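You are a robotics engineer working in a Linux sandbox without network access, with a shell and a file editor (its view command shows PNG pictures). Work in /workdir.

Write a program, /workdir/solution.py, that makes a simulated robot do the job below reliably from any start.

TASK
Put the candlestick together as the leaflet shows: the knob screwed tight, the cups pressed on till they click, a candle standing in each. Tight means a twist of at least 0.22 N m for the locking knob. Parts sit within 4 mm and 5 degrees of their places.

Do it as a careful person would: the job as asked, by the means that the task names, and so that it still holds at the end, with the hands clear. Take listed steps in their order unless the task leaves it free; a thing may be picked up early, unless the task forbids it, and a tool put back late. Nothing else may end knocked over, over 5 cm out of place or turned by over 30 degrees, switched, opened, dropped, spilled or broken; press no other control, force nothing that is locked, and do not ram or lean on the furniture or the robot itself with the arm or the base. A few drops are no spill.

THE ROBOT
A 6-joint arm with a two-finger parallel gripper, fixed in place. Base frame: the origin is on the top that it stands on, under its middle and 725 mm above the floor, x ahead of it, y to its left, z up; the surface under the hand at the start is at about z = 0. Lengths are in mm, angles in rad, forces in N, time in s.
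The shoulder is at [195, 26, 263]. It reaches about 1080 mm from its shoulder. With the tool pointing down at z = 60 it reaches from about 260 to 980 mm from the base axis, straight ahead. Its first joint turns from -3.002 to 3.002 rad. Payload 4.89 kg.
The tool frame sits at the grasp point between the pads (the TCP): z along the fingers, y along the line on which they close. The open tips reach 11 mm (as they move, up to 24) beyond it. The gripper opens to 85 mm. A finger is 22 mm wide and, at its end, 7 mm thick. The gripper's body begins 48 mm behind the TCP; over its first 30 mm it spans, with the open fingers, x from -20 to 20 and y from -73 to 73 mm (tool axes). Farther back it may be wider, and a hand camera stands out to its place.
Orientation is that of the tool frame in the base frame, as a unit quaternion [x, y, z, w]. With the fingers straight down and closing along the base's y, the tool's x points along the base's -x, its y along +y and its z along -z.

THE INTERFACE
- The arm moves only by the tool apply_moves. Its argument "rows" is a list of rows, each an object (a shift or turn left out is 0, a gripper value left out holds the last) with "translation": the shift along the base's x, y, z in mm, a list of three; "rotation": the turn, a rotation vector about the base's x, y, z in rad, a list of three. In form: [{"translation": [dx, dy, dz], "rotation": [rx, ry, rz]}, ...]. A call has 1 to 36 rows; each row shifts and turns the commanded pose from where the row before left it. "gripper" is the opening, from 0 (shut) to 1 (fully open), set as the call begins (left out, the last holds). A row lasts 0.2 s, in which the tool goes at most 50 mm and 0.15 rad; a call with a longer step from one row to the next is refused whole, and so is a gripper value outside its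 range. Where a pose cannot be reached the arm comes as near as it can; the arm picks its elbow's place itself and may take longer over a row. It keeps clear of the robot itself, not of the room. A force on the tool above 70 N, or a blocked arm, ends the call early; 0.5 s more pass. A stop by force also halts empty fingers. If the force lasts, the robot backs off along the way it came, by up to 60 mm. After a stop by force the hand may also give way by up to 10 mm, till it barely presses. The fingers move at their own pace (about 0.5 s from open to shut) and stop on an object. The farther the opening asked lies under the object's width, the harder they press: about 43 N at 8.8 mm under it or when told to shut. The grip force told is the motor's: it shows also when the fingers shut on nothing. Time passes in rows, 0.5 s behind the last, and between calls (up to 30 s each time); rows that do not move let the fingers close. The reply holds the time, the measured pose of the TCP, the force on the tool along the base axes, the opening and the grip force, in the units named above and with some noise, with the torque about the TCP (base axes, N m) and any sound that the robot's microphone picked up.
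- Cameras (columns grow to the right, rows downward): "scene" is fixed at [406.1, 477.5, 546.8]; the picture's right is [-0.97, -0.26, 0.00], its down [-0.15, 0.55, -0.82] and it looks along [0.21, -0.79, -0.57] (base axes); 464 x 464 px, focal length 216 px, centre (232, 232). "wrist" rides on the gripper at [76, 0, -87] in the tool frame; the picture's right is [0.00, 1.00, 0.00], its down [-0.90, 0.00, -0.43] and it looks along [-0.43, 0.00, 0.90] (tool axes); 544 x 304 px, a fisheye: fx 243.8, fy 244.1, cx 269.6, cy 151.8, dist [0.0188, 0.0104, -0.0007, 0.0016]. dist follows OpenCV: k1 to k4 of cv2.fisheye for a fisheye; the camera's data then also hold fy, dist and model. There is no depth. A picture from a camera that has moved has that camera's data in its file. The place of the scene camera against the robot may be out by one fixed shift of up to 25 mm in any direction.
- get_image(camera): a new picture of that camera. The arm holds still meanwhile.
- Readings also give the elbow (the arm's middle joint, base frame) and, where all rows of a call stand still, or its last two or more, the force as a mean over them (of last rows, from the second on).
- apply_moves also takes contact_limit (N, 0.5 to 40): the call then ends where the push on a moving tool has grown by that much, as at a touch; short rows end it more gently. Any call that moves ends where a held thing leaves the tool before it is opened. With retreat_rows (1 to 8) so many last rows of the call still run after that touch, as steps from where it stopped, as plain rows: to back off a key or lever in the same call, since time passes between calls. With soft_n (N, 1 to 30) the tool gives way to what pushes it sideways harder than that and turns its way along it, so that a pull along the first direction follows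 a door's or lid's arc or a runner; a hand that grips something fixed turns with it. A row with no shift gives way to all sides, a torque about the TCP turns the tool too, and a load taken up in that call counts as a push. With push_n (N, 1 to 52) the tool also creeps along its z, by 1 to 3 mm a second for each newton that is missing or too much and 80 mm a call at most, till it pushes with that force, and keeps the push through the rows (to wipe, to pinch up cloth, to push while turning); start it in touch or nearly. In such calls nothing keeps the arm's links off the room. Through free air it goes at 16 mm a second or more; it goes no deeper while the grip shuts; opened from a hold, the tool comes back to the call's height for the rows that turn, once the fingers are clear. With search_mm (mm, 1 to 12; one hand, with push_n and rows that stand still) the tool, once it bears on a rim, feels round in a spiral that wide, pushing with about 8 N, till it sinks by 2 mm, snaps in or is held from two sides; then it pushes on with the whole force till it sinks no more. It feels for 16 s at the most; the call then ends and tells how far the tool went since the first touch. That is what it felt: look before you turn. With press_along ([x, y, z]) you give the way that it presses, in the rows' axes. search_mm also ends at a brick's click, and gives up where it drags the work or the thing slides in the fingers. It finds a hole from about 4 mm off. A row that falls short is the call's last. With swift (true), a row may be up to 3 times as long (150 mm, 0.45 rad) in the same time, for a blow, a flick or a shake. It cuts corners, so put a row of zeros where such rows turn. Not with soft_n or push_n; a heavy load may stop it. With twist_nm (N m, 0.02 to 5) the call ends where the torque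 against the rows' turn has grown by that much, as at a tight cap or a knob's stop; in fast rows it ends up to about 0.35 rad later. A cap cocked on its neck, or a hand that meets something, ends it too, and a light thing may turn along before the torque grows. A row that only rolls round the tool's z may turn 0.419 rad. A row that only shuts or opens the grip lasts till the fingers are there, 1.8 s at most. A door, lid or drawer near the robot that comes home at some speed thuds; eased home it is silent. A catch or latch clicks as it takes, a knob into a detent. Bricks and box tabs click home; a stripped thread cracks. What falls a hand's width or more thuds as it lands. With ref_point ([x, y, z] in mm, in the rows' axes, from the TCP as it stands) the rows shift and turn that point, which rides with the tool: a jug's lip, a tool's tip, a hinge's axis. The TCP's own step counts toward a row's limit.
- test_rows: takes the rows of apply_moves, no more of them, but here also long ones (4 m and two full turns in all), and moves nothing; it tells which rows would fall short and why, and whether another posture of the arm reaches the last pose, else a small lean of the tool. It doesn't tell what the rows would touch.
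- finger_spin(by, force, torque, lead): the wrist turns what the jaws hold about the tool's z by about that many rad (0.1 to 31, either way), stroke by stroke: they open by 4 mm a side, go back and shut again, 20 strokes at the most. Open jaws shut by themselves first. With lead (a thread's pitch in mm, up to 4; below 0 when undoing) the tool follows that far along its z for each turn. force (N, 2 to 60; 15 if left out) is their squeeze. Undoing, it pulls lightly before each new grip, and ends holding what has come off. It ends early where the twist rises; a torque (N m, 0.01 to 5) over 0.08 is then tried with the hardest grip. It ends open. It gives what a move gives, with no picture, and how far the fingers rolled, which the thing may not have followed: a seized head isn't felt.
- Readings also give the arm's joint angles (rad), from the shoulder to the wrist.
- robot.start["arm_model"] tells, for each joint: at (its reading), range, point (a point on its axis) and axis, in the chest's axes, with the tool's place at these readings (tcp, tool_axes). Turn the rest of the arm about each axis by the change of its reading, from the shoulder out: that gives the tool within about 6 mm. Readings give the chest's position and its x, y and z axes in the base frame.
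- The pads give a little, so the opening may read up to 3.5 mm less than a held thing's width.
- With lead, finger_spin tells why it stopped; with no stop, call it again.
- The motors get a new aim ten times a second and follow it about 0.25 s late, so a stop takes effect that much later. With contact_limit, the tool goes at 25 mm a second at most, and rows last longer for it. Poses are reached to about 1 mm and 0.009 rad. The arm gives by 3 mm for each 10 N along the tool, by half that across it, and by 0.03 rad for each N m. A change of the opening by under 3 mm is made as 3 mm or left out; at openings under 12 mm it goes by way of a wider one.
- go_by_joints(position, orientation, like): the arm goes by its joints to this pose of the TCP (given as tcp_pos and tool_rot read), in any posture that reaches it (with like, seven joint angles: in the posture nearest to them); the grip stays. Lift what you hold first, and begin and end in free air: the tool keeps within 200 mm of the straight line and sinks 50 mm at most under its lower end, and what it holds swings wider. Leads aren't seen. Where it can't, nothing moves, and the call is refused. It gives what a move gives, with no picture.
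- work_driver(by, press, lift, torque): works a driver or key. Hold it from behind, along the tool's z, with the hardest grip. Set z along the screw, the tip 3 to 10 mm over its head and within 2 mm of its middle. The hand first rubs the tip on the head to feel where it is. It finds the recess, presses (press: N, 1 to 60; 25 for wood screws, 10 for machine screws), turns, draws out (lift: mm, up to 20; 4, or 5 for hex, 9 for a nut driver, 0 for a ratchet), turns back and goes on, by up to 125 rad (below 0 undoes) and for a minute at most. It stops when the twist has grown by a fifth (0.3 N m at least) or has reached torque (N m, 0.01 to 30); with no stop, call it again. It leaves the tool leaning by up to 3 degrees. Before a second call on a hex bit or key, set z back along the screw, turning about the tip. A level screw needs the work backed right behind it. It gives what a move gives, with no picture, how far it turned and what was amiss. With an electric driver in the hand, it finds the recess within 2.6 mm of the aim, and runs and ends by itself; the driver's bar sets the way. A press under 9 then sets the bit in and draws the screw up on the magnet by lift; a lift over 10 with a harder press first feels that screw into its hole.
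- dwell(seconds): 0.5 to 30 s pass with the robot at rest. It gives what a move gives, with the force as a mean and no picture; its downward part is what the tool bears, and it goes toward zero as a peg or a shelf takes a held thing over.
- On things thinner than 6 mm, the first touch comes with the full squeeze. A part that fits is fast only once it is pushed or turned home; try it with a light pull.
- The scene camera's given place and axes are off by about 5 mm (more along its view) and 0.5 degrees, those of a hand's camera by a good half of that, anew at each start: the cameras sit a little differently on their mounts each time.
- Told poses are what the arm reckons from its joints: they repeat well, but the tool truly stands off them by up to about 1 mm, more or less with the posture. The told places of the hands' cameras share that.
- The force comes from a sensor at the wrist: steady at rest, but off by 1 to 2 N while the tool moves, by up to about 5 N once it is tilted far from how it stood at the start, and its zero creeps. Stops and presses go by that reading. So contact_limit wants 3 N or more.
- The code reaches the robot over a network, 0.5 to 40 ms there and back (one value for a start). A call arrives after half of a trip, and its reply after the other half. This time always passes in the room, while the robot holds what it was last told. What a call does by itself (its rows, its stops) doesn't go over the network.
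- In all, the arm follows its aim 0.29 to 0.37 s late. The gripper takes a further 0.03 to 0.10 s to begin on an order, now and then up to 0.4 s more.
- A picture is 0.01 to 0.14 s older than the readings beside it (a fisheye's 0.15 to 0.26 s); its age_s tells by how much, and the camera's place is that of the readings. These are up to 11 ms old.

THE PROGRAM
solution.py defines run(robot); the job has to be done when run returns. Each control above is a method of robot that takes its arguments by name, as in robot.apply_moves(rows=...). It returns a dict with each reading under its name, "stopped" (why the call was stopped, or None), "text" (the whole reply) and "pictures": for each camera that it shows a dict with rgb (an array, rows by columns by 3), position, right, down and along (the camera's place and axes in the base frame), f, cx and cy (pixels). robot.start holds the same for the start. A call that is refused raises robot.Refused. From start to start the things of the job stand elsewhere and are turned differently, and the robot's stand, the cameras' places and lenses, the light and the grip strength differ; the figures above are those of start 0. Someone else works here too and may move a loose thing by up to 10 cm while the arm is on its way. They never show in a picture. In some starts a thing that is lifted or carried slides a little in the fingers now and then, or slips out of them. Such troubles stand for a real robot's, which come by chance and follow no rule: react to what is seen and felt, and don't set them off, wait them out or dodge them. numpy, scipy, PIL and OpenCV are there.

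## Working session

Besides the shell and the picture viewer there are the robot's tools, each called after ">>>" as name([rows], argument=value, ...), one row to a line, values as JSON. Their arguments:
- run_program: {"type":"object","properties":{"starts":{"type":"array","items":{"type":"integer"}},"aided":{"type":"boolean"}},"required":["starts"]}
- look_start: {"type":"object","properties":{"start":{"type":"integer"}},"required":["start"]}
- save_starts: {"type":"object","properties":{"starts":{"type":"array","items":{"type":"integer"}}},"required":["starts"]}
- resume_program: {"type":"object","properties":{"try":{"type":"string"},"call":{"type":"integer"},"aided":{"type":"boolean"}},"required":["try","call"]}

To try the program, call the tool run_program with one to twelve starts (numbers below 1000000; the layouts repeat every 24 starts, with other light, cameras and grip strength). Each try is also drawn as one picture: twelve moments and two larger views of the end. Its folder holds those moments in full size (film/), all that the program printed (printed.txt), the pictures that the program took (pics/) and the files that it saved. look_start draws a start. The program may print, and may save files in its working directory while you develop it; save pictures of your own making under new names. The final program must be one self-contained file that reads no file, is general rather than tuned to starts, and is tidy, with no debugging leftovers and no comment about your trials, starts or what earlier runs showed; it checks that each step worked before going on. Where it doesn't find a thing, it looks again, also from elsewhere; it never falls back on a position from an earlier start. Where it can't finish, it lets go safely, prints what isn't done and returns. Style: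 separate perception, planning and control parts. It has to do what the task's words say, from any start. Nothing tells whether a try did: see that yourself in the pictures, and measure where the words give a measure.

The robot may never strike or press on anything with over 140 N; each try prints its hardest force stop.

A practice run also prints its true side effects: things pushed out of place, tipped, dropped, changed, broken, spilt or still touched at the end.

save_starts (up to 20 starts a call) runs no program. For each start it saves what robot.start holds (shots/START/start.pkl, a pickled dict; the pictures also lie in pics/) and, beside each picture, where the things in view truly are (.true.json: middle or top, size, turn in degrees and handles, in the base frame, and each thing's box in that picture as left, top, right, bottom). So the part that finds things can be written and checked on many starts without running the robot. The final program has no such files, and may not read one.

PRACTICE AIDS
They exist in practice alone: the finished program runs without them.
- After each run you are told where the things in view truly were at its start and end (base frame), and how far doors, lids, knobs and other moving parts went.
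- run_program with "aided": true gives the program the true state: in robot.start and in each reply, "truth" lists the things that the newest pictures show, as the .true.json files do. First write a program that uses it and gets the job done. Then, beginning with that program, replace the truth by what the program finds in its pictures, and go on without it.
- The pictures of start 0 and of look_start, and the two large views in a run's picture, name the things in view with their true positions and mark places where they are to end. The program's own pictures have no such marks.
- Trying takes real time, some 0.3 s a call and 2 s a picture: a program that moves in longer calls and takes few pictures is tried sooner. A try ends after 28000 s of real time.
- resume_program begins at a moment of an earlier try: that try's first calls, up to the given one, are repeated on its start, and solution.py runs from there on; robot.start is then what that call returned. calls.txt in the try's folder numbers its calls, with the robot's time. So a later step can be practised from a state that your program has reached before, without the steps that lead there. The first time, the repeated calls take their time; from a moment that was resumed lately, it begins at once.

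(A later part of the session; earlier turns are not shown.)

```bash
cd /workdir; cat src/a_*.py src/b_*.py src/c_*.py src/d_*.py
```

```text
"""Assemble the candlestick: four arms into the foot, the knob, four cups, four candles.

Lengths are in mm and angles in rad.  A pose is a 4 x 4 matrix in the base frame.
"""
import re
from dataclasses import dataclass
from functools import lru_cache
from itertools import product

import cv2
import numpy as np
from scipy.ndimage import gaussian_filter, maximum_filter
from scipy.spatial.transform import Rotation

# ======================================================================================
# Geometry
# ======================================================================================

EX, EY, UP = np.eye(3)
deg = np.radians


def frame(rotation=None, position=(0, 0, 0)):
    pose = np.eye(4)
    if rotation is not None:
        pose[:3, :3] = rotation
    pose[:3, 3] = position
    return pose


def turn(vector):
    return Rotation.from_rotvec(vector).as_matrix()


def turn_vector(rotation):
    return Rotation.from_matrix(rotation).as_rotvec()


def upright(x, y, z=0.0, yaw=0.0):
    return frame(turn(yaw * UP), (x, y, z))


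def shifted(pose, shift):
    return frame(pose[:3, :3], pose[:3, 3] + shift)


def turned(pose, vector, about=None):
    """The pose turned by a rotation vector about a point (its own origin by default)."""
    about = pose[:3, 3] if about is None else about
    rotation = turn(vector)
    return frame(rotation @ pose[:3, :3], about + rotation @ (pose[:3, 3] - about))


def inverse(pose):
    return frame(pose[:3, :3].T, -pose[:3, :3].T @ pose[:3, 3])


def carry(pose, points):
    return np.asarray(points, float) @ pose[:3, :3].T + pose[:3, 3]


def unit(vectors):
    return vectors / (np.linalg.norm(vectors, axis=-1, keepdims=True) + 1e-12)


def norm(vector):
    return float(np.linalg.norm(vector))


def wrap(angle):
    return (angle + np.pi) % (2 * np.pi) - np.pi


def bearing(vector):
    return float(np.arctan2(vector[1], vector[0]))


def level(yaw):
    return np.array([np.cos(yaw), np.sin(yaw), 0.0])


def angle_between(a, b):
    return float(np.arccos(np.clip(unit(a) @ unit(b), -1, 1)))


def alike(first, second, distance):
    """Whether two poses are within a distance of each other and turned much the same."""
    return norm(first[:3, 3] - second[:3, 3]) < distance and norm(first[:3, :3] - second[:3, :3]) < 0.3


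def tilt_of(pose):
    return angle_between(pose[:3, 2], UP)


def straightened(pose, about=None):
    """The pose turned the shortest way so that its z points up."""
    return turned(pose, unit(np.cross(pose[:3, 2], UP)) * tilt_of(pose), about)


def pointing_down(heading, lean=0.0):
    """Tool rotation with the camera facing the heading; a lean swings the tips that way too."""
    return turn(heading * UP) @ turn(-lean * EY) @ np.diag([-1.0, 1.0, -1.0])


# ======================================================================================
# Shapes of the kit, of what stands round it, and of the hand
# ======================================================================================
# A shape tells how far points are from it.  The kit's shapes also give sample points on the
# edges that an eye may see, as rows of (point, tangent, outward direction of an outline).
# A "solid" is a pair of a shape and its pose.

FOOT_TOP, STUD_TOP = 101.0, 115.0
ARM_TOP, PEG_RADIUS = 102.0, 109.7      # an arm's frame is that of the foot it hangs in
CUP_FLOOR = 15.2


def edge_rows(points, tangents, outward):
    points = np.atleast_2d(points)
    return np.hstack([points, np.broadcast_to(tangents, points.shape),
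                      np.broadcast_to(outward, points.shape)])


def line_edge(start, end, outward=(0, 0, 0), spacing=3.0, margin=1.8):
    start, end = np.array(start, float), np.array(end, float)
    length = norm(end - start)
    count = max(1, round((length - 2 * margin) / spacing) + 1)
    along = np.linspace(margin, length - margin, count) if count > 1 else np.array([length / 2])
    tangent = (end - start) / length
    return edge_rows(start + along[:, None] * tangent, tangent, outward)


def turned_rows(rows, pose):
    """Edge samples given in a frame, expressed in the frame that holds this pose."""
    return np.c_[carry(pose, rows[:, :3]), (rows[:, 3:].reshape(-1, 3) @ pose[:3, :3].T).reshape(-1, 6)]


def box_distance(*offsets):
    """Signed distance from a box, from how far a point is beyond each pair of its faces."""
    return np.sqrt(sum(np.maximum(offset, 0) ** 2 for offset in offsets)) + np.minimum(np.max(offsets, axis=0), 0)


class Outline:
    """A closed plane outline, counter-clockwise, with a table of signed distances."""

    def __init__(self, corners):
        self.corners = np.array(corners, float)
        sides = unit(np.roll(self.corners, -1, axis=0) - self.corners)
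        self.normals = np.c_[sides[:, 1], -sides[:, 0]]
        self.sharp = (self.normals * np.roll(self.normals, 1, axis=0)).sum(1) < np.cos(deg(38))
        self.cell = max(0.25, np.ptp(self.corners, axis=0).max() / 600)
        self.low, self.high = self.corners.min(0) - 40, self.corners.max(0) + 40
        inner = np.zeros(np.ceil((self.high - self.low) / self.cell).astype(int)[::-1] + 2, np.uint8)
        cv2.fillPoly(inner, [np.round((self.corners - self.low) / self.cell).astype(np.int32)], 1)
        outside, inside = (cv2.distanceTransform(a, cv2.DIST_L2, 5) for a in (1 - inner, inner))
        self.table = (outside - inside + inner) * self.cell

    def distance(self, u, v):
        a, b = np.clip(u, self.low[0], self.high[0]), np.clip(v, self.low[1], self.high[1])
        rows, columns = ((c - low) / self.cell + 0.5 for c, low in ((b, self.low[1]), (a, self.low[0])))
        return self.table[rows.astype(int), columns.astype(int)] + np.hypot(u - a, v - b)


class Shape:
    """corners span the shape; it looks the same again after a turn about z by period (0: any turn)."""

    def __init__(self, corners, colour=None, period=2 * np.pi):
        self.corners, self.colour, self.period = np.array(corners, float), colour, period
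        self.middle = (self.corners.min(0) + self.corners.max(0)) / 2
        self.reach = float(np.linalg.norm(self.corners - self.middle, axis=1).max()) + 1

    def holds(self, points):
        return self.distance(points) < -0.3

    def underside(self, pose):
        return float(carry(pose, self.corners)[:, 2].min())

    @lru_cache(maxsize=None)
    def filling(self, spacing):
        """Points on a grid that fill the shape."""
        axes = [np.linspace(low, high, int((high - low) / spacing) + 2)
                for low, high in zip(self.corners.min(0), self.corners.max(0))]
        points = np.stack(np.meshgrid(*[(a[1:] + a[:-1]) / 2 for a in axes]), axis=-1).reshape(-1, 3)
        return points[self.distance(points) < spacing / 4]


class Slab(Shape):
    """An outline in the x-z plane, with a thickness along y."""

    def __init__(self, corners, thickness, colour=None, period=2 * np.pi):
        self.outline, self.half = Outline(corners), thickness / 2
        super().__init__([(x, y, z) for x, z in corners for y in (-self.half, self.half)], colour, period)

    def distance(self, points):
        return box_distance(self.outline.distance(points[..., 0], points[..., 2]), np.abs(points[..., 1]) - self.half)

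    @lru_cache(maxsize=None)
    def _creases(self):
        """Edge samples with the normals of the two faces that meet there, and if sharply."""
        corners, normals = (np.insert(a, 1, 0, axis=1) for a in (self.outline.corners, self.outline.normals))
        side, creases = self.half * EY, []
        for k, (corner, following) in enumerate(zip(corners, np.roll(corners, -1, axis=0))):
            creases += [(line_edge(corner + s * side, following + s * side, spacing=3.5), normals[k], s * EY, True)
                        for s in (1, -1)]
            creases.append((line_edge(corner - side, corner + side, spacing=1.0, margin=2.0),
                            normals[k - 1], normals[k], self.outline.sharp[k]))
        counts = [len(crease[0]) for crease in creases]
        rows, *faces = zip(*creases)
        return np.vstack(rows), *(np.repeat(values, counts, axis=0) for values in faces)

    def edges(self, eye):
        rows, first, second, sharp = self._creases()
        facing = np.array([(normals * unit(eye - rows[:, :3])).sum(1) for normals in (first, second)])
        rim = (facing.max(0) > 0.1) & (facing.min(0) <= 0)
        return np.c_[rows[:, :6], (first + second) * rim[:, None]][rim | sharp & (facing.min(0) > 0)]


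class Lathe(Shape):
    """A body of revolution about z, from its (radius, z) profile; faint corners show only as outlines."""

    def __init__(self, profile, colour=None, faint=(), spacing=3.0):
        self.profile, self.faint, self.spacing = np.array(profile, float), faint, spacing
        self.outline = Outline(profile + [(-r, z) for r, z in profile[-2:0:-1]])
        super().__init__([r * level(k * np.pi / 6) + z * UP for r, z in profile[1:-1] for k in range(12)], colour, 0.0)

    def distance(self, points):
        return self.outline.distance(np.hypot(points[..., 0], points[..., 1]), points[..., 2])

    def edges(self, eye):
        return np.vstack([part(k, eye) for k in range(1, len(self.profile) - 1) for part in (self._ring, self._flanks)])

    def _ring(self, k, eye):
        radius, z = self.profile[k]
        angles = np.linspace(0, 2 * np.pi, max(12, int(2 * np.pi * radius / self.spacing)), False)
        radial = np.c_[np.cos(angles), np.sin(angles), 0 * angles]
        points = radius * radial + z * UP
        normals = [n[0] * radial + n[1] * UP for n in self.outline.normals[k - 1:k + 1]]
        facing = np.array([(n * unit(eye - points)).sum(1) for n in normals])
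        rim = (facing.max(0) > 0) & (facing.min(0) <= 0)
        crease = (facing.min(0) > 0) & self.outline.sharp[k] & (k not in self.faint)
        tangents = np.c_[-radial[:, 1], radial[:, 0], 0 * angles]
        return edge_rows(points, tangents, (normals[0] + normals[1]) * rim[:, None])[rim | crease]

    def _flanks(self, k, eye):
        (r0, z0), (r1, z1) = self.profile[k:k + 2]
        rows = [np.zeros((0, 9))]
        if z1 - z0 > 2.4:
            cosine = (r0 + (r1 - r0) / (z1 - z0) * (eye[2] - z0)) / (norm(eye[:2]) + 1e-9)
            for side in (1, -1) if abs(cosine) < 0.9 else ():
                radial = level(bearing(eye) + side * np.arccos(cosine))
                rows.append(line_edge(r0 * radial + z0 * UP, r1 * radial + z1 * UP, radial))
        return np.vstack(rows)


class Union(Shape):
    """Several solids taken as one shape."""

    def __init__(self, solids, colour=None):
        self.solids = solids
        super().__init__(np.vstack([carry(pose, shape.corners) for shape, pose in solids]), colour)

    def distance(self, points):
        return np.min([shape.distance(carry(inverse(pose), points)) for shape, pose in self.solids], axis=0)

    def edges(self, eye):
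        return np.vstack([turned_rows(shape.edges(carry(inverse(pose), eye)), pose) for shape, pose in self.solids])


class FootShape(Shape):
    """A round plate, a neck, and a square box with a slot in each wall round the stud."""

    OUTER, INNER, SLOT, SILL, FLOOR = 28.0, 20.0, 5.5, 80.0, 50.0
    plate = Lathe([(0, 0), (72, 0), (72, 10.4), (0, 10.4)], 'black', faint=(1, 2), spacing=7.0)
    core = Lathe([(0, 10), (23, 10), (14, 25), (14, 56), (4, 56), (4, STUD_TOP), (0, STUD_TOP)])

    def __init__(self):
        a, b, g = self.OUTER, self.INNER, self.SLOT
        corners = [(a, g), (a, a), (g, a), (g, b), (b, b), (b, g)]
        quarter = np.vstack([line_edge((*p, FOOT_TOP), (*q, FOOT_TOP), spacing=2.5)
                             for p, q in zip(corners, corners[1:] + corners[:1])])
        self.top = np.vstack([turned_rows(quarter, upright(0, 0, 0, k * np.pi / 2)) for k in range(4)])
        super().__init__(np.vstack([self.plate.corners, self.core.corners]), 'black', np.pi / 2)

    def distance(self, points):
        x, y, z = np.abs(points[..., 0]), np.abs(points[..., 1]), points[..., 2]
        box = box_distance(x - self.OUTER, y - self.OUTER, np.maximum(self.FLOOR - z, z - FOOT_TOP))
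        hollow = np.maximum(np.minimum(self.INNER - np.maximum(x, y), z - self.FLOOR - 6),
                            np.minimum(self.SLOT - np.minimum(x, y), z - self.SILL))
        return np.min([np.maximum(box, hollow), self.plate.distance(points), self.core.distance(points)], axis=0)

    def edges(self, eye):
        return np.vstack([self.top, self.plate.edges(eye)])


class HandShape(Shape):
    """What the fingers and their links hide from the hand's camera, a little oversize."""

    def __init__(self, width):
        self.half, self.tip = width / 2, tip_reach(width)
        super().__init__(list(product((-21, 21), (-self.half - 62, self.half + 62), (-75, self.tip + 2))))

    def holds(self, points):
        x, y, back = np.abs(points[..., 0]), np.abs(points[..., 1]), self.tip - points[..., 2]
        pads = (x < 12.5) & (y > self.half - 1.2) & (y < self.half + 10 + 0.25 * back) & (back > -1.5) & (back < 45)
        gap = min(self.half - 1.2, 9)
        inner = np.interp(back, [36, 52, 71, 72], [self.half - 1.2, max(self.half - 8, gap), gap, -1])
        outer = np.interp(back, [36, 52, 100], [self.half + 30, self.half + 42, 75])
        return pads | (x < 21) & (y > inner) & (y < outer) & (back > 36) & (back < 100)

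    def distance(self, points):
        return np.where(self.holds(points), -1.0, 10.0)


def tip_reach(width):
    """How far the finger tips lie beyond the TCP at this opening."""
    return 24.0 - 13.0 * (max(width, 0.0) / 85.0) ** 2.2


@lru_cache(maxsize=None)
def hand_shape(width):
    return HandShape(width)


def block(length, width, height, colour=None):
    return Slab([(-length / 2, 0), (length / 2, 0), (length / 2, height), (-length / 2, height)], width, colour, np.pi)


def post(radius, height, colour=None):
    return Lathe([(0, 0), (radius, 0), (radius, height), (0, height)], colour)


FOOT = FootShape()
ARM = Union([(Slab([(10.5, 58), (19.5, 58), (19.5, 80), (28.5, 80), (28.5, 58), (85, 58), (98, 61), (108, 68),
                    (115, 78), (119, 90), (120, 96), (120, 102), (100, 102), (97.3, 91.5), (95, 85.5), (90.5, 81.3),
                    (84, 79.5), (58, 79.5), (52, 81), (47.5, 84.7), (44.3, 92), (41.5, 102), (10.5, 102)], 10.0),
              np.eye(4)),
             (Lathe([(0, 101), (4, 101), (4, 112.3), (3, 114), (0, 114)], faint=(1, 2, 3), spacing=1.6),
              upright(110, 0))], 'blue')
KNOB = Lathe([(0, 0), (23, 0), (23, 3.9), (11.6, 3.9), (11.6, 17), (16.2, 17), (16.2, 33), (10.8, 39.1), (0, 39.1)],
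             'red', faint=(3, 4))
CUP = Lathe([(0, 0), (7.5, 0), (7.5, 12), (19.8, 15.6), (19.8, 16.4), (13, 15.3), (13, 33), (13.4, 34.9),
             (11.5, 35.2), (11, 32), (11, CUP_FLOOR), (0, CUP_FLOOR)], 'yellow', faint=(2, 4, 5, 9, 10))
CANDLE = Lathe([(0, 0), (8.6, 0), (10.1, 3.3), (10.2, 81), (9.2, 85.5), (7, 92), (4.5, 94.5), (1.5, 96), (0, 96)], 'yellow')
< truncated lines 343-488 >
...lf, kind):
        return [index for index in range(len(kind.seats)) if (kind, index) not in self.mounted]

    def due(self):
        """The kind of part that is to be mounted next."""
        return next((kind for kind in KINDS if self.free_seats(kind)), None)

    def loose_parts(self, kind):
        return [part for part in self.loose if part.kind is kind]

    def forget(self, *parts):
        self.loose = [part for part in self.loose if part not in parts]

    def surroundings(self):
        return STAND + list(self.fixtures.items())

    def candlestick(self, left_out=()):
        """The solids of the foot and of what is mounted, but for a (kind, index) place."""
        places = [] if self.foot is None else [(None, 0), *self.mounted]
        return [self.placed(*place) for place in places if place != left_out]

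    def solids(self, *left_out):
        """All that is known, but for some loose parts."""
        return (self.surroundings() + list(self.holders.items()) + self.candlestick()
                + [part.solid for part in self.loose if part not in left_out])

    def neighbours(self, part, reach):
        """The other loose parts within reach of this one, nearest first."""
        near = [other for other in self.loose if other is not part and norm(other.middle - part.middle) < reach]
        return sorted(near, key=lambda other: norm(other.middle - part.middle))


# ======================================================================================
# Perception: pictures, and fitting shapes to them
# ======================================================================================

CAMERA_AT = np.array([76.3, 0.0, -86.3])
CAMERA_PITCH = deg(25.5)
CAMERA_MOUNT = frame(turn(-CAMERA_PITCH * EY) @ turn(np.pi / 2 * UP), CAMERA_AT)
MOUNT_DOUBT = np.array([3.0, 3.0, 5.0, 0.008, 0.008, 0.008])


def sample(image, pixels):
    """Image values at (column, row) positions of any leading shape."""
    pixels = np.asarray(pixels, np.float32)
    flat = pixels.reshape(-1, 2)
    padded = np.vstack([flat, np.zeros((-len(flat) % 512 + 512, 2), np.float32)]).reshape(-1, 512, 2)
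    values = cv2.remap(image, padded, None, cv2.INTER_LINEAR, borderMode=cv2.BORDER_REPLICATE)
    return values.reshape(-1, *image.shape[2:])[:len(flat)].reshape(*pixels.shape[:-1], *image.shape[2:])


def ramp(values, low, high):
    return np.clip((values - low) / (high - low), 0, 1)


def tones_of(image):
    """Red over green, green over blue, and green, as logarithms."""
    red, green, blue = np.moveaxis(np.log(image + 4), -1, 0)
    return np.stack([red - green, green - blue, green], axis=-1)


def colour_maps(tones):
    """How much each pixel looks like each material, from its tones against the table's hue."""
    a, b, light = np.moveaxis(tones, -1, 0)
    table = ramp(np.hypot(a - 0.01, 0.7 * (b - 0.01)), 0.075, 0.045)
    light = light - np.median(light[table > 0.5] if table.sum() > 500 else light)
    blue = ramp(-a - b, 0.36, 0.58) * ramp(-b, 0.15, 0.25) * ramp(light, 0.25, 0.0)
    red = ramp(a - np.abs(b), 0.2, 0.4)
    yellow = ramp(b - 0.8 * a, 0.14, 0.3) * ramp(b, 0.1, 0.2)
    wood = ramp(a, 0.07, 0.13) * (1 - yellow) * (1 - red)
    grey = ramp(-a - b, 0.55, 0.35)
    return {'table': table * ramp(light, -1.2, -0.8), 'blue': blue, 'red': red, 'yellow': yellow, 'wood': wood,
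            'rack': np.maximum(wood, blue), 'teal': ramp(-a - np.abs(b), 0.15, 0.3),
            'black': grey * ramp(-a - b, 0.08, 0.15) * ramp(light, -0.3, -0.5),
            'paper': grey * ramp(-a - b, 0.04, 0.09) * ramp(light, -0.3, -0.05)}


class Optics:
    """What has been learnt about one camera: its mounting error and the table's hue in it."""

    def __init__(self):
        self.error = np.eye(4)
        self.cast = np.zeros(3, np.float32)

    def learn_cast(self, views, centre):
        """Take the commonest hue on the table round this point as the table's."""
        points = np.array([(centre[0] + x, centre[1] + y, 0.0) for x, y in product(range(-240, 241, 12), repeat=2)])
        hues = np.vstack([tones_of(sample(view.smooth, view.project(points[view.sees(points)])))[:, :2]
                          for view in views])
        company = (np.linalg.norm(hues[::4, None] - hues[::4], axis=2) < 0.03).sum(1)
        common = hues[::4][company.argmax()]
        self.cast[:2] = np.median(hues[np.linalg.norm(hues - common, axis=1) < 0.05], axis=0)


class View:
    """One picture with its camera; a wrist picture also knows the tool's pose and opening."""

    def __init__(self, picture, optics, width=None):
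        self.optics = optics
        self.rgb = np.asarray(picture['rgb'])
        axes = np.array([picture['right'], picture['down'], picture['along']], float).T
        self.told = frame(Rotation.from_matrix(axes).as_matrix(), picture['position'])
        self.focal = np.array([picture['f'], picture.get('fy', picture['f'])], float)
        self.centre = np.array([picture['cx'], picture['cy']], float)
        self.fisheye = picture.get('model') == 'fisheye'
        self.distortion = np.r_[np.asarray(picture.get('dist', np.zeros(4)))[3::-1], 1.0]
        self.smooth = cv2.GaussianBlur(self.rgb.astype(np.float32), (0, 0), 0.7)
        self.tool = self.told @ inverse(CAMERA_MOUNT)
        self.own_parts = [] if width is None else [(hand_shape(round(width)), self.tool)]
        self._colours = None

    @property
    def pose(self):
        return self.told @ self.optics.error

    @property
    def eye(self):
        return self.pose[:3, 3]

    def lens(self, local):
        """Pixels of points that are given in the camera's axes."""
        radius = np.hypot(local[..., 0], local[..., 1]) + 1e-9
        angle = np.arctan2(radius, local[..., 2])
        if self.fisheye:
            angle = np.minimum(angle, 1.7)
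            bent = angle * np.polyval(self.distortion, angle ** 2)
        else:
            bent = np.tan(np.minimum(angle, 1.5))
        return local[..., :2] * (bent / radius)[..., None] * self.focal + self.centre

    def project(self, points):
        return self.lens(carry(inverse(self.pose), points))

    def in_frame(self, pixels, margin=3):
        rows, columns = self.rgb.shape[:2]
        inside = (pixels > margin).all(-1) & (pixels < [columns - 1 - margin, rows - 1 - margin]).all(-1)
        if self.fisheye:
            inside &= np.linalg.norm(pixels - self.centre, axis=-1) < columns / 2 - 6
        return inside

    def hidden(self, points, solids):
        """Which points have the hand or one of the (shape, pose) solids in front of them."""
        hidden = np.zeros(len(points), bool)
        rays, ranges = unit(self.eye - points), np.linalg.norm(self.eye - points, axis=1)
        for shape, pose in self.own_parts + list(solids):
            offset = carry(pose, shape.middle) - points
            nearest = (offset * rays).sum(1)
            near = np.flatnonzero((np.linalg.norm(offset - nearest[:, None] * rays, axis=1) < shape.reach) & ~hidden)
            steps = nearest[near, None] + np.arange(-shape.reach, shape.reach, max(1.2, shape.reach ** 2 / 12000))
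            ray, step = np.nonzero((steps > 0.8) & (steps < ranges[near, None] - 20))
            if len(ray):
                probes = points[near[ray]] + steps[ray, step, None] * rays[near[ray]]
                hidden[near[ray[shape.holds(carry(inverse(pose), probes))]]] = True
        return hidden

    def sees(self, points, solids=()):
        seen = self.in_frame(self.project(points))
        seen[seen] = ~self.hidden(points[seen], solids)
        return seen

    def cover(self, mask, solids):
        """Clear the pixels that the solids take up in a mask of the picture's size."""
        for shape, pose in solids:
            spacing = max(3, round(shape.reach / 25))
            points = carry(pose, shape.filling(spacing))
            pixels = self.project(points)
            radii = 1 + 0.75 * spacing * self.focal[0] / np.maximum(np.linalg.norm(points - self.eye, axis=1), 30)
            near = (np.abs(pixels - self.centre) < self.centre + 20).all(1)
            for pixel, radius in zip(np.round(pixels[near]).astype(int).tolist(), radii[near].round().astype(int).tolist()):
                cv2.circle(mask, pixel, radius, 0, -1)

    def field(self):
        """A mask of the pixels that show the room."""
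        mask = self.in_frame(np.dstack(np.indices(self.rgb.shape[:2])[::-1])).astype(np.float32)
        self.cover(mask, self.own_parts)
        return mask

    def colour(self, name):
        if self._colours is None:
            self._colours = colour_maps(tones_of(self.smooth) - self.optics.cast)
        return self._colours[name]


class Edges:
    """The edge samples of a shape that one view can see."""

    def __init__(self, view, shape, pose, others=()):
        rows = shape.edges(carry(inverse(pose), view.eye))
        points = carry(pose, rows[:, :3])
        pixels = view.project(points)
        tangents = view.project(points + rows[:, 3:6] @ pose[:3, :3].T) - pixels
        scale = view.focal[0] / np.linalg.norm(points - view.eye, axis=1)
        keep = view.in_frame(pixels) & (np.linalg.norm(tangents, axis=1) > 0.25 * scale) & (points[:, 2] > -3)
        keep[keep] = ~view.hidden(points[keep], [(shape, pose), *others])
        self.view, self.colour, self.local, self.pixels = view, shape.colour, rows[keep, :3], pixels[keep]
        self.normals = unit(tangents[keep]) @ np.array([[0.0, 1.0], [-1.0, 0.0]])
        outward = view.project(points[keep] + rows[keep, 6:] @ pose[:3, :3].T) - self.pixels
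        self.outline = rows[keep, 6:].any(1)
        self.normals[(outward * self.normals).sum(1) < 0] *= -1

    def find(self, window):
        """Look across each sample for a colour step; sets targets and found."""
        offsets = np.arange(-window - 1, window + 1.01, 0.25)
        across = self.pixels[:, None] + offsets[:, None] * self.normals[:, None]
        along = self.normals[:, None, ::-1] * [1, -1]
        profile = sum(sample(self.view.smooth, across + k * along) for k in (-1, 0, 1)) / 3
        step = np.linalg.norm(profile[:, 4:] - profile[:, :-4], axis=2)
        offsets, before, here, after = offsets[3:-3], step[:, :-2], step[:, 1:-1], step[:, 2:]
        merit = np.where((here >= before) & (here > after), here * np.exp(-0.5 * (offsets / window) ** 2), 0)
        inner, outer = (sample(self.view.colour(self.colour), across[:, 3:-3] + k * self.normals[:, None]) for k in (-2, 2))
        ending = self.outline[:, None] * np.maximum(inner - outer, 0) * (window > 2.5)
        best = np.arange(len(merit)), (merit * (1 + 3 * ending)).argmax(1)
        curve = np.minimum(before[best] - 2 * here[best] + after[best], -1e-6)
        self.offsets = offsets[best[1]] + np.clip(0.125 * (before[best] - after[best]) / curve, -0.2, 0.2)
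        self.targets = self.pixels + self.offsets[:, None] * self.normals
        self.strength = np.clip((merit[best] - 2.5) / 9, 0, 1)
        return self

    def tints(self):
        """How much the picture has the shape's colour just inside its outline."""
        return sample(self.view.colour(self.colour), (self.pixels - 1.8 * self.normals)[self.outline])

    def linearise(self, pose, pivot):
        """Misses in pixels, and their rates by a (shift, turn) of the shape and of the camera."""
        camera = self.view.pose
        points = carry(pose, self.local)
        local = carry(inverse(camera), points)
        pixels = self.view.lens(local)
        rate = np.stack([((self.view.lens(local + 0.01 * e) - pixels) * self.normals).sum(1) / 0.01
                         for e in np.eye(3)], axis=1)
        world = rate @ camera[:3, :3].T
        misses = ((self.targets - pixels) * self.normals).sum(1)
        return misses, np.c_[world, np.cross(points - pivot, world)], -np.c_[rate, np.cross(local, rate)]


@dataclass
class Fit:
    pose: np.ndarray
    quality: float    # the share of edge samples that lie on an edge, lessened where the colour is wrong


def fit_shape(shape, pose, views, doubt, others=(), windows=(4, 2.5, 1.5, 1.5), axes=None,
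              pivot=None, calibrate=False):
    """Fit a shape's pose to the edges in the views.

    doubt gives the prior spread of the shift along and the turn about the given axes (the
    base's by default) at the pivot.  With calibrate, the camera's mounting is fitted too.
    """
    basis = np.kron(np.eye(2), np.eye(3) if axes is None else axes)
    pivot = shape.middle if pivot is None else pivot
    spread = np.r_[doubt, MOUNT_DOUBT if calibrate else np.zeros(6)] + 1e-6
    optics = views[0].optics
    total = np.r_[np.zeros(6), optics.error[:3, 3], turn_vector(optics.error[:3, :3])] * calibrate
    for window in windows:
        edges = [Edges(view, shape, pose, others).find(window) for view in views]
        strength = np.concatenate([e.strength for e in edges])
        if len(strength) < 8:
            return Fit(pose, 0.0)
        for scale in (window / 2, window / 4, window / 4, window / 5):
            about = carry(pose, pivot)
            misses, by_shape, by_camera = map(np.concatenate, zip(*(e.linearise(pose, about) for e in edges)))
            rates = np.c_[by_shape @ basis, by_camera] * spread
            weights = strength / (1 + (misses / scale) ** 2) / 0.7 ** 2
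            step = spread * np.linalg.solve(rates.T @ (rates * weights[:, None]) + np.eye(12),
                                            rates.T @ (weights * misses) - total / spread)
            total += step
            move = basis @ step[:6]
            pose = shifted(turned(pose, move[3:], about), move[:3])
            if calibrate:
                optics.error = optics.error @ frame(turn(step[9:]), step[6:9])
    share = np.sum((np.abs(misses) < 0.8) & (strength > 0.1)) / (len(misses) + 4)
    tints = np.concatenate([e.tints() for e in edges])
    return Fit(pose, float(share * ramp(tints.sum() / (len(tints) + 1), 0.05, 0.35)))


def best_fit(shape, guesses, views, doubt, others=(), windows=(8, 5, 3, 2), **options):
    """Try each guess, and polish those that come out best."""
    fits = sorted((fit_shape(shape, guess, views, doubt, others, windows, **options) for guess in guesses),
                  key=lambda fit: -fit.quality)
    return max((fit_shape(shape, fit.pose, views, doubt, others, (2.5, 1.5, 1.5), **options) for fit in fits[:3]),
               key=lambda fit: fit.quality)


def calibrate_on_foot(views, guess):
    """Fit the hand camera's mounting, and the foot's pose, to views of the foot from several sides."""
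    plate = fit_shape(FOOT.plate, guess, views, [10, 10, 0.3, 0, 0, 0], [(post(40, FOOT_TOP), guess)],
                      (20, 14, 8, 5, 3, 2), calibrate=True)
    guesses = [turned(plate.pose, deg(yaw) * UP) for yaw in range(0, 90, 9)]
    rough = best_fit(FOOT, guesses, views, [2, 2, 0.1, 0, 0, 0.1], windows=(6, 4, 3))
    return fit_shape(FOOT, rough.pose, views, [3, 3, 0.3, 0, 0, 0.1], windows=(6, 4, 3, 2, 1.5, 1.5), calibrate=True)
```

```bash
cd /workdir; tail -n 12 src/b_*.py; cat src/c_*.py
```

```text
             'red', faint=(3, 4))
CUP = Lathe([(0, 0), (7.5, 0), (7.5, 12), (19.8, 15.6), (19.8, 16.4), (13, 15.3), (13, 33), (13.4, 34.9),
             (11.5, 35.2), (11, 32), (11, CUP_FLOOR), (0, CUP_FLOOR)], 'yellow', faint=(2, 4, 5, 9, 10))
CANDLE = Lathe([(0, 0), (8.6, 0), (10.1, 3.3), (10.2, 81), (9.2, 85.5), (7, 92), (4.5, 94.5), (1.5, 96), (0, 96)], 'yellow')

ARM_RACK, CANDLE_RACK, CUP_RACK = block(120, 165, 22, 'rack'), block(200, 60, 28, 'wood'), block(220, 54, 14, 'wood')
MUG = post(55, 110, 'teal')
LEAFLET = Slab([(-98, 0), (100, 0), (100, 265), (52, 265)], 420)       # the sheet faces -x
WALL = Slab([(170, 0), (400, 0), (400, 1200), (170, 1200)], 900)        # in the leaflet's frame
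STAND = [(block(300, 444, 33), upright(0, 0, 68)), (post(80, 330), upright(60, 0)), (post(45, 900), upright(-95, -165))]


# ======================================================================================
# The kit, and what is believed about the table
# ======================================================================================

PAD_HALF = 11.0


@dataclass(eq=False)
class Grip:
    pose: np.ndarray      # the tool in the part's frame
    width: float
    cost: float
    family: tuple         # shared by grips that differ only by a turn about a round part's axis


def grips(x, height, width, depths, pitches, spins=None, cost=0.0, centred=False):
    """Grips round an upright line through x, with the pads above a height or centred on it.

    The tips pass the line by one of the depths, of which the first is the best.
    """
    found = []
    for (rank, depth), pitch in product(enumerate(depths), pitches):
        rise = 0.0 if centred else depth * np.cos(deg(pitch)) + PAD_HALF * abs(np.sin(deg(pitch)))
        for spin in range(0, 360, 15) if spins is None else spins:
            rotation = pointing_down(deg(spin), deg(pitch))
            pose = frame(rotation, (x, 0, height + rise) + (depth - tip_reach(width)) * rotation[:, 2])
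            found.append(Grip(pose, width, cost + 8 * rank ** 2 + 0.4 * abs(pitch) + 6 * bool(pitch),
                              (x, depth, pitch, spins and spin, width)))
    return found


def corner_grips(x, height, width, cost):
    """Grips across an upright of an arm that lies flat: a corner of each pad reaches down beside it."""
    found = []
    for spin, side, pitch in product((90, 270), (1, -1), (45, 50, 55, 60, 65)):
        rotation = pointing_down(deg(spin), side * deg(pitch))
        corner = rotation @ (-side * PAD_HALF, 0, tip_reach(width))
        pose = frame(rotation, (x, 3.6 * np.sign(rotation[1, 2]), height) - corner)
        found.append(Grip(pose, width, cost + 0.5 * abs(pitch - 55), (x, side * pitch, spin)))
    return found


def beam_grips(x, height, width, cost):
    """Grips from straight above across the beam of an arm that lies flat."""
    rotations = [np.c_[np.cross(jaws, along), jaws, along] for jaws, along in product((UP, -UP), (EY, -EY))]
    return [Grip(frame(rotation, (x, 0, height) + (3.4 - tip_reach(width)) * rotation[:, 2]), width, cost, (x, k))
            for k, rotation in enumerate(rotations)]


@dataclass(eq=False, repr=False)
class Kind:
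    name: str
    shape: Shape
    grips: list
    rests: tuple          # the tilts in which it can lie on the table
    holder: Shape         # the rack that it comes in ...
    raised: float         # ... and the height of its underside there
    carrier: 'Kind'       # what it is mounted on; None for the foot
    seats: list           # its places, each in the frame of its carrier
    entry: float          # how far above its seat it first meets the carrier
    slack: float          # how far above its seat it may stop when it has entered
    hover: float          # how far above its seat both can be seen well
    most_lean: float      # how far the hand may lean in mounting it


PITCHES = range(-80, 81, 10)
STEEP = [side * pitch for side in (1, -1) for pitch in range(60, 141, 10)]      # for a part that is on its side or head
ARMS = Kind('arm', ARM,
            [grip for x, spin in product((45, 55, 66), (0, 180))
             for grip in grips(x, 70.5, 10.0, (20,), range(-40, 41, 10), (spin,), 0.6 * (x - 45) + spin / 15)]
            + grips(28, 81.5, 35.0, (5, 2), range(-50, 51, 10), (90, 270))
            + corner_grips(27, 96, 33.0, 60) + corner_grips(109.5, 98, 21.0, 70) + beam_grips(70, 68.75, 21.5, 30),
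            (deg(90), deg(-90)), ARM_RACK, 12.0, None, [upright(0, 0, 0, k * np.pi / 2) for k in range(4)],
            entry=44, slack=4.5, hover=66, most_lean=deg(32))
KNOBS = Kind('knob', KNOB, grips(0, 13.5, 32.3, (11, 6, 2), PITCHES) + grips(0, 2.0, 46.0, (9,), STEEP, cost=60, centred=True),
             (deg(103), deg(180)), None, 0.0, None, [upright(0, 0, ARM_TOP)],
             entry=14, slack=11, hover=45, most_lean=deg(6))
CUPS = Kind('cup', CUP, grips(0, 17.4, 26.9, (10, 5, 2), PITCHES) + grips(0, 15.0, 39.0, (9,), STEEP, cost=60, centred=True),
            (deg(50), deg(107), deg(180)), CUP_RACK, 14.0, ARMS, [upright(PEG_RADIUS, 0, ARM_TOP + 0.5)] * 4,
            entry=15, slack=4.5, hover=52, most_lean=deg(23))
CANDLES = Kind('candle', CANDLE, grips(0, 42.5, 19.8, (20, 8, 0), PITCHES),
               (deg(90),), CANDLE_RACK, 6.0, CUPS, [upright(0, 0, CUP_FLOOR)] * 4,
               entry=21, slack=5, hover=55, most_lean=deg(62))
KINDS = ARMS, KNOBS, CUPS, CANDLES      # in the leaflet's order


def resting(shape, place, yaw=0.0, tilt=0.0, height=0.0, spin=0.0):
    """The pose of a shape that is rolled by tilt, has its middle over a place and its underside at a height."""
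    rotation = turn(yaw * UP) @ turn(tilt * EX) @ turn(spin * UP)
    middle = rotation @ shape.middle
    return frame(rotation, (place[0] - middle[0], place[1] - middle[1], height - shape.underside(frame(rotation))))


@dataclass(eq=False)
class Part:
    kind: Kind
    pose: np.ndarray
    sure: bool = True     # False while only its rough place is known

    @property
    def solid(self):
        return self.kind.shape, self.pose

    @property
    def middle(self):
        return carry(self.pose, self.kind.shape.middle)


class World:
    """Where the fixtures, the foot, the loose parts and the mounted parts are believed to be."""

    def __init__(self):
        self.fixtures = {}      # shape: pose
        self.holders = {}       # shape: pose
        self.foot = None
        self.loose = []
        self.mounted = {}       # (kind, index): pose in the foot's frame
        self.chart = None       # the last view of the whole table
        self.airspace = Outline([(-90, -220), (250, -220), (250, 150), (-90, 150)])     # known to be free of walls

    def widen_airspace(self, places):
        corners = np.vstack([self.airspace.corners, places]).astype(np.float32)
        self.airspace = Outline(cv2.convexHull(corners)[:, 0])

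    def placed(self, kind, index):
        """The solid of a mounted part, or of the foot."""
        return (FOOT, self.foot) if kind is None else (kind.shape, self.foot @ self.mounted[kind, index])

    def seat(self, kind, index):
        return straightened(self.placed(kind.carrier, index)[1] @ kind.seats[index])

    def move_foot(self, pose):
        """Put the foot at this pose, and all that is mounted right on its seat."""
        self.foot = pose
        for place in self.mounted:
            self.mounted[place] = inverse(pose) @ self.seat(*place)

    def free_seats(self, kind):
        return [index for index in range(len(kind.seats)) if (kind, index) not in self.mounted]

    def due(self):
        """The kind of part that is to be mounted next."""
        return next((kind for kind in KINDS if self.free_seats(kind)), None)

    def loose_parts(self, kind):
        return [part for part in self.loose if part.kind is kind]

    def forget(self, *parts):
        self.loose = [part for part in self.loose if part not in parts]

    def surroundings(self):
        return STAND + list(self.fixtures.items())

    def candlestick(self, left_out=()):
        """The solids of the foot and of what is mounted, but for a (kind, index) place."""
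        places = [] if self.foot is None else [(None, 0), *self.mounted]
        return [self.placed(*place) for place in places if place != left_out]

    def solids(self, *left_out):
        """All that is known, but for some loose parts."""
        return (self.surroundings() + list(self.holders.items()) + self.candlestick()
                + [part.solid for part in self.loose if part not in left_out])

    def neighbours(self, part, reach):
        """The other loose parts within reach of this one, nearest first."""
        near = [other for other in self.loose if other is not part and norm(other.middle - part.middle) < reach]
        return sorted(near, key=lambda other: norm(other.middle - part.middle))
```

```bash
cd /workdir; cat src/e_*.py src/f_*.py
```

```text
# ======================================================================================
# Perception: the table from above
# ======================================================================================

class Chart:
    """Maps of each colour at chosen heights over the table, merged from several views."""

    CELL = 5.0
    X, Y = np.meshgrid(np.arange(-350.0, 1150, CELL), np.arange(-1150.0, 600, CELL))

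    def __init__(self, views, covered=()):
        self.views, self.blocking = views, list(covered)
        self.masks = [view.field() for view in views]
        self.cover(covered)

    def cover(self, solids):
        """Leave known solids out of all that is looked for from now on."""
        self._layers = {}
        for view, mask in zip(self.views, self.masks):
            view.cover(mask, solids)

    def layer(self, colour, z):
        """How much the cells at this height have the colour; near views count most."""
        if (colour, z) not in self._layers:
            points = np.dstack([self.X, self.Y, np.full_like(self.X, z)])
            total, weight = 0.0, 0.05
            for view, mask in zip(self.views, self.masks):
                pixels = view.project(points).astype(np.float32)
                sharpness = np.minimum(500 / np.linalg.norm(points - view.eye, axis=2), 1.3).astype(np.float32) ** 3
                seen = cv2.remap(mask, pixels, None, cv2.INTER_NEAREST) * sharpness
                total += seen * cv2.remap(view.colour(colour), pixels, None, cv2.INTER_LINEAR)
                weight += seen
            self._layers[colour, z] = (total / weight) ** 2
        return self._layers[colour, z]

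    def bare_table(self):
        """The places (x, y) of the cells in broad stretches of bare table."""
        bare = cv2.morphologyEx((self.layer('table', 0) > 0.3).astype(np.uint8), cv2.MORPH_OPEN, np.ones((13, 13))) > 0
        return np.c_[self.X[bare], self.Y[bare]]

    def _match(self, shape, pose):
        """For each cell: how well the shape's colour fills the shape there and ends at its sides."""
        gap = max(1, round(0.07 * shape.reach / self.CELL))
        offsets = self.CELL * np.arange(-(shape.reach // self.CELL + 3 * gap + 1), shape.reach // self.CELL + 3 * gap + 2)
        x, y = np.meshgrid(offsets, offsets)
        low, top = (f(carry(pose, shape.corners)[:, 2]) for f in (np.min, np.max))
        scores = []
        for z in 4 * np.round(np.arange(top - 5, low + min(8, (top - low) / 3), -max(12, (top - low) / 5)) / 4):
            inner = shape.distance(carry(inverse(pose), np.dstack([x, y, np.full_like(x, z)]))) < self.CELL / 3
            near, far = (cv2.dilate(inner.astype(np.uint8), cv2.getStructuringElement(cv2.MORPH_ELLIPSE, (k, k)))
                         for k in (2 * gap + 1, 6 * gap + 1))
            if inner.any():
                kernel = inner / inner.sum() - (far - near) / float((far - near).sum())
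                scores.append((inner.sum() ** 0.5, cv2.filter2D(self.layer(shape.colour, z), -1, kernel.astype(np.float32))))
        return sum(weight * score for weight, score in scores) / sum(weight for weight, _ in scores)

    def spot(self, shape, tilt=0.0, height=0.0, least=0.2):
        """(score, pose) of the places where the shape seems to rest in this way, best first."""
        period = shape.period if tilt == 0 else 2 * np.pi
        yaws = np.arange(0, max(period, 1e-3), max(deg(5), 5 / shape.reach))
        best, which = np.full(self.X.shape, -1.0), np.zeros(self.X.shape)
        for yaw in yaws:
            score = self._match(shape, resting(shape, (0, 0), yaw, tilt, height))
            which[score > best] = yaw
            best = np.maximum(best, score)
        peaks = zip(*np.nonzero((best == maximum_filter(best, 9)) & (best > least)))
        return sorted(((float(best[at]), resting(shape, (self.X[at], self.Y[at]), which[at], tilt, height))
                       for at in peaks), key=lambda found: -found[0])


def find_leaflet(chart):
    """The pose in which the leaflet's sheet covers the most paper and its margin the least, or None."""
    foot, top = np.array([-97.0, 0, 0]), np.array([53.0, 0, 262])
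    steps = np.r_[-0.07, -0.02, 0.02, np.linspace(0.07, 0.93, 6), 0.98, 1.02, 1.07]
    across, up = (a.reshape(-1, 1) for a in np.meshgrid(steps, steps))
    points = foot + up * (top - foot) + (across - 0.5) * 420 * EY
    points[up[:, 0] < 0] = points[up[:, 0] < 0] * [1, 1, 0] - 10 * EX
    inner = ((np.abs(across - 0.5) < 0.5) & (np.abs(up - 0.5) < 0.5))[:, 0]
    papers = [cv2.morphologyEx(view.colour('paper'), cv2.MORPH_CLOSE, np.ones((5, 5))) for view in chart.views]

    def scores(places):
        cosine, sine = np.cos(places[:, 2:]), np.sin(places[:, 2:])
        world = np.dstack([places[:, :1] + cosine * points[:, 0] - sine * points[:, 1],
                           places[:, 1:2] + sine * points[:, 0] + cosine * points[:, 1], 0 * sine + points[:, 2]])
        fronts = unit(np.c_[-cosine, -sine, np.full_like(sine, (top - foot)[0] / top[2])])
        total = 0.0
        for view, mask, paper in zip(chart.views, chart.masks, papers):
            values = sample(np.dstack([(paper - 0.3) * mask, paper * mask]), view.project(world))
            squarely = np.maximum((fronts * unit(view.eye - world.mean(1))).sum(1), 0)
            total += squarely * values[:, inner, 0].mean(1) - 0.5 * values[:, ~inner, 1].mean(1)
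        return total

    def best_near(heading):
        cells = random.choice(odds.size, 1500, p=odds / odds.sum())
        places = np.c_[chart.X.ravel()[cells], chart.Y.ravel()[cells], random.normal(heading, 0.3, len(cells))]
        for spread in (60, 40, 25, 15, 8, 4):
            best = places[np.argsort(-scores(places))[:spread]]
            places = np.vstack([best, np.repeat(best, 900 // spread, axis=0)])
            places[spread:] += random.normal(0, spread, (len(places) - spread, 3)) * [1, 1, 0.004]
        return places[scores(places).argmax()]

    random = np.random.default_rng(0)
    odds = chart.layer('paper', 128).ravel().astype(float) + 1e-9
    finalists = np.array([best_near(k * np.pi / 4) for k in range(8)])
    x, y, yaw = finalists[scores(finalists).argmax()]
    note('leaflet scores', scores(finalists), np.degrees(wrap(finalists[:, 2])).round())  #DEV
    return upright(x, y, 0, yaw) if scores(finalists).max() > 0.1 else None


# ======================================================================================
# Perception: telling where the parts are
# ======================================================================================

SURE = 0.55       # the quality of a fit that can be trusted
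LIKELY = 0.35     # ... and of one that is better than no measurement


def nearest_views(views, point, solids, count=3):
    seeing = [view for view in views if view.sees(point[None], solids)[0]]
    return sorted(seeing, key=lambda view: norm(view.eye - point))[:count]


def overlap(first, second):
    """The share of the first solid that lies within the second."""
    points = carry(inverse(second[1]) @ first[1], first[0].filling(6))
    return float(np.mean(second[0].distance(points) < 1))


def levelled(shape, pose):
    """The same pose of a round shape, turned about its axis so that its x lies level."""
    if shape.period:
        return pose
    axis = pose[:3, 2]
    across = unit(np.cross(axis, UP)) if 0.05 < tilt_of(pose) < 3.09 else unit(EX - axis * axis[0])
    return frame(np.c_[across, np.cross(axis, across), axis], pose[:3, 3])


def colour_evidence(shape, view, others):
    """For each pixel: from -0.5 to 0.5 as it has the shape's colour; 0 where that tells nothing."""
    seen = view.field()
    view.cover(seen, [solid for solid in others if solid[0].colour == shape.colour])
    return seen * (ramp(view.colour(shape.colour), 0.1, 0.6) - 0.5)


def colour_heap(shape, near, views, others):
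    """The middle of the space round a point that has the shape's colour in the views, or None."""
    steps = np.arange(-130, 131, 4.0)
    grid = np.stack(np.meshgrid(near[0] + steps, near[1] + steps, np.arange(3, near[2] + 70, 4.0)), axis=-1)
    votes = np.array([sample(colour_evidence(shape, view, others), view.project(grid)) for view in views])
    filled = (votes.sum(0) > 0.7) & (votes.min(0) > -0.3)
    density = gaussian_filter(filled.astype(float), shape.reach / 10) * (1 - np.linalg.norm(grid - near, axis=-1) / 400)
    heap = filled & (np.linalg.norm(grid - grid.reshape(-1, 3)[density.argmax()], axis=-1) < 1.3 * shape.reach)
    return grid[heap].mean(0) if heap.sum() > 20 else None


def rank_silhouettes(shape, stances, shifts, views, others):
    """The stances, each moved by the shift at which it covers most of its colour and least else; best first."""
    points = shape.filling(round(shape.reach / 18, 1))
    evidence = [cv2.copyMakeBorder(colour_evidence(shape, view, others), *[200] * 4, 0) for view in views]
    ranked = []
    for stance in stances:
        scores, middle = -1e6 * (shape.underside(stance) + shifts[:, 2] < -8), carry(stance, shape.middle)
        for view, image in zip(views, evidence):
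            pixels = np.clip(view.project(carry(stance, points)) + 200.5, 50, np.array(image.shape[::-1]) - 50).astype(int)
            low, high = pixels.min(0), pixels.max(0) + 1
            mask = np.zeros((high - low)[::-1], np.float32)
            mask[pixels[:, 1] - low[1], pixels[:, 0] - low[0]] = 1
            mask = cv2.morphologyEx(mask, cv2.MORPH_CLOSE, np.ones((3, 3)))
            table = cv2.matchTemplate(image[low[1] - 48:high[1] + 48, low[0] - 48:high[0] + 48], mask, cv2.TM_CCORR)
            scores += sample(table, view.project(middle + shifts) - view.project(middle) + 48)
        ranked.append((scores.max(), shifted(stance, shifts[scores.argmax()])))
    return [pose for _, pose in sorted(ranked, key=lambda pair: -pair[0])]


def fit_resting(kind, pose, views, others, windows=(10, 6, 4, 2.5)):
    """Fit a part that rests about as given; an upright one may be on the table or in its holder."""
    shape, standing = kind.shape, tilt_of(pose) < 0.3
    doubt = [6, 6, 0.3, 0, 0, 0.1 if shape.period or not standing else 0.0]
    rises = [height - shape.underside(pose) for height in {0.0, kind.raised}]
    rises = rises if standing and shape.underside(pose) < 20 else [0.0]
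    fits = [(best_fit(shape, [shifted(pose, rise * UP)], views, doubt, others, windows), rise) for rise in rises]
    return max(fits, key=lambda pair: pair[0].quality + 0.1 * (abs(pair[1]) < 3))[0]


def fit_anyhow(kind, pose, views, others):
    """Fit a part that lies in any way near this pose, from views of several sides."""
    shape, middle = kind.shape, carry(pose, kind.shape.middle)

    def ranked(stances, sideways, upward):
        return rank_silhouettes(shape, stances, np.array(list(product(sideways, sideways, upward)), float), views, others)

    def polished(guesses):
        return best_fit(shape, guesses, views, [4, 4, 3, 0.15, 0.15, 0.15], others, (6, 4, 2.5))

    tilts = (0.0, *kind.rests) if shape.period else deg(np.arange(0, 181, 15))
    height = shape.underside(pose) - 8 if shape.underside(pose) > 45 else 0.0
    stances = [resting(shape, middle, yaw, tilt, height) for tilt in tilts
               for yaw in np.linspace(0, 2 * np.pi, 36 if shape.period else int(24 * np.sin(tilt)) + 1, False)]
    fit = polished([pose] + ranked(stances, range(-20, 21, 2), range(0, 31, 3))[:8])
    heap = colour_heap(shape, middle, views, others) if fit.quality < SURE + 0.1 else None
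    if heap is None:
        return fit
    rotations = Rotation.random(2000 if shape.period else 250, 0).as_matrix()
    rough = ranked([frame(r, heap - r @ shape.middle) for r in rotations], range(-24, 25, 4), range(-24, 25, 4))[:12]
    stances = [turned(stance, deg(vector), carry(stance, shape.middle))
               for stance in rough for vector in product((-9, 0, 9), repeat=3)]
    return max(fit, polished(ranked(stances, range(-8, 9, 2), range(-8, 9, 2))[:16]), key=lambda fit: fit.quality)


def spot_parts(chart, kind, count, ruled_out, fallen):
    """The likeliest places of up to so many parts of a kind; with fallen, lying ones are looked for too."""
    shape, found = kind.shape, []
    stances = [(0.0, kind.raised * (kind is not CUPS))] + [(tilt, 0.0) for tilt in kind.rests if fallen and shape.reach > 40]
    for tilt, height in stances:
        spots = [(score, pose, carry(pose, shape.middle)) for score, pose in chart.spot(shape, tilt, height)]
        spots = [spot for spot in spots if norm((spot[2] - SHOULDER)[:2]) < 1100 and not ruled_out(spot[2])]
        for score, pose, middle in spots[:count + 3]:
            views = nearest_views(chart.views, middle, chart.blocking)
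            if views:
                guesses = [pose, turned(pose, np.pi * UP, middle)] if shape.period else [pose]
                fit = max((fit_resting(kind, guess, views, chart.blocking, (5, 3, 2)) for guess in guesses),
                          key=lambda fit: fit.quality)
                found.append((score * (fit.quality + 0.1), Part(kind, levelled(shape, fit.pose), fit.quality > SURE)))
    parts = []
    for merit, part in sorted(found, key=lambda pair: (not pair[1].sure, -pair[0])):
        if merit > 0.08 and all(overlap(part.solid, other.solid) < 0.04 for other in parts):
            parts.append(part)
    note('spot', kind.name, [(round(m, 2), p.middle.round().tolist(), p.sure) for m, p in sorted(found, key=lambda pair: -pair[0])][:count + 2])  #DEV
    return parts[:count]


def spot_near(chart, shape, points, reach, least):
    """The best pose of a fixture that stands within reach of one of the points, or None."""
    for _, pose in chart.spot(shape, least=least):
        if any(norm((pose[:3, 3] - point)[:2]) < reach for point in points):
            return pose
    return None


def fit_held(part, view, others):
    """Fit a held part, which may have slid or swung between the pads; its pose is in the tool's frame."""
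    shape, pads = part.kind.shape, 6.0 * UP
    options = dict(others=others, axes=view.tool[:3, :3], pivot=carry(inverse(part.pose), pads))

    def fit_among(swings, slides_across, slides_out, looseness=0.04):
        guesses = [view.tool @ shifted(turned(part.pose, deg(swing) * EY, pads), x * EX + z * UP)
                   for swing, x, z in product(swings, slides_across, slides_out)]
        return best_fit(shape, guesses, [view], [1.5, 0.4, 1.5, 0.004, looseness, 0.004], windows=(7, 4, 2.5, 1.5), **options)

    fit = fit_among((0, -7, 7), (0,), (0,))
    if fit.quality < 0.85:
        wider = fit_among(range(-45, 46, 9), (0, -5, 5), (0, 6, 12, 18))
        fit = wider if wider.quality > fit.quality + 0.04 else fit
    if angle_between(fit.pose[:3, 2], (view.tool @ part.pose)[:3, 2]) < deg(3.2):
        steady = fit_among((0,), (0,), (0,), 0.004)
        fit = steady if steady.quality > fit.quality - 0.15 else fit
    return Fit(inverse(view.tool) @ fit.pose, fit.quality)


def fit_in_place(shape, pose, views, others):
    """Fit the foot or a mounted part, which should be very near this pose."""
    doubt = [2, 2, 0.1, 0, 0, 0.03] if shape is FOOT else [2, 2, 0.5, 0.015, 0.015, 0.03 * bool(shape.period)]
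    fits = [best_fit(shape, [pose], views, doubt, others, windows) for windows in ((4, 2.5), (10, 6, 4, 2.5))]
    return max(fits, key=lambda fit: fit.quality)


def fit_foot(views, guess, others):
    """Fit the foot near a guess, in whichever way it is turned."""
    plate = fit_shape(FOOT.plate, guess, views, [10, 10, 0.1, 0, 0, 0], [(post(40, FOOT_TOP), guess)], (14, 8, 5, 3))
    guesses = [turned(plate.pose, deg(yaw) * UP) for yaw in range(-45, 45, 9)]
    return best_fit(FOOT, guesses, views, [2, 2, 0.1, 0, 0, 0.1], others, (6, 4, 3))


def sits_at(shape, pose, seat):
    """Whether a part is down in a seat and straight; the seat's place is less certain than its height."""
    askew = norm(turn_vector(pose[:3, :3] @ seat[:3, :3].T)) if shape.period else tilt_of(pose)
    offset = carry(pose, shape.middle) - carry(seat, shape.middle)
    return norm(offset[:2]) < 8 and abs(offset[2]) < 4 and askew < deg(5)
```

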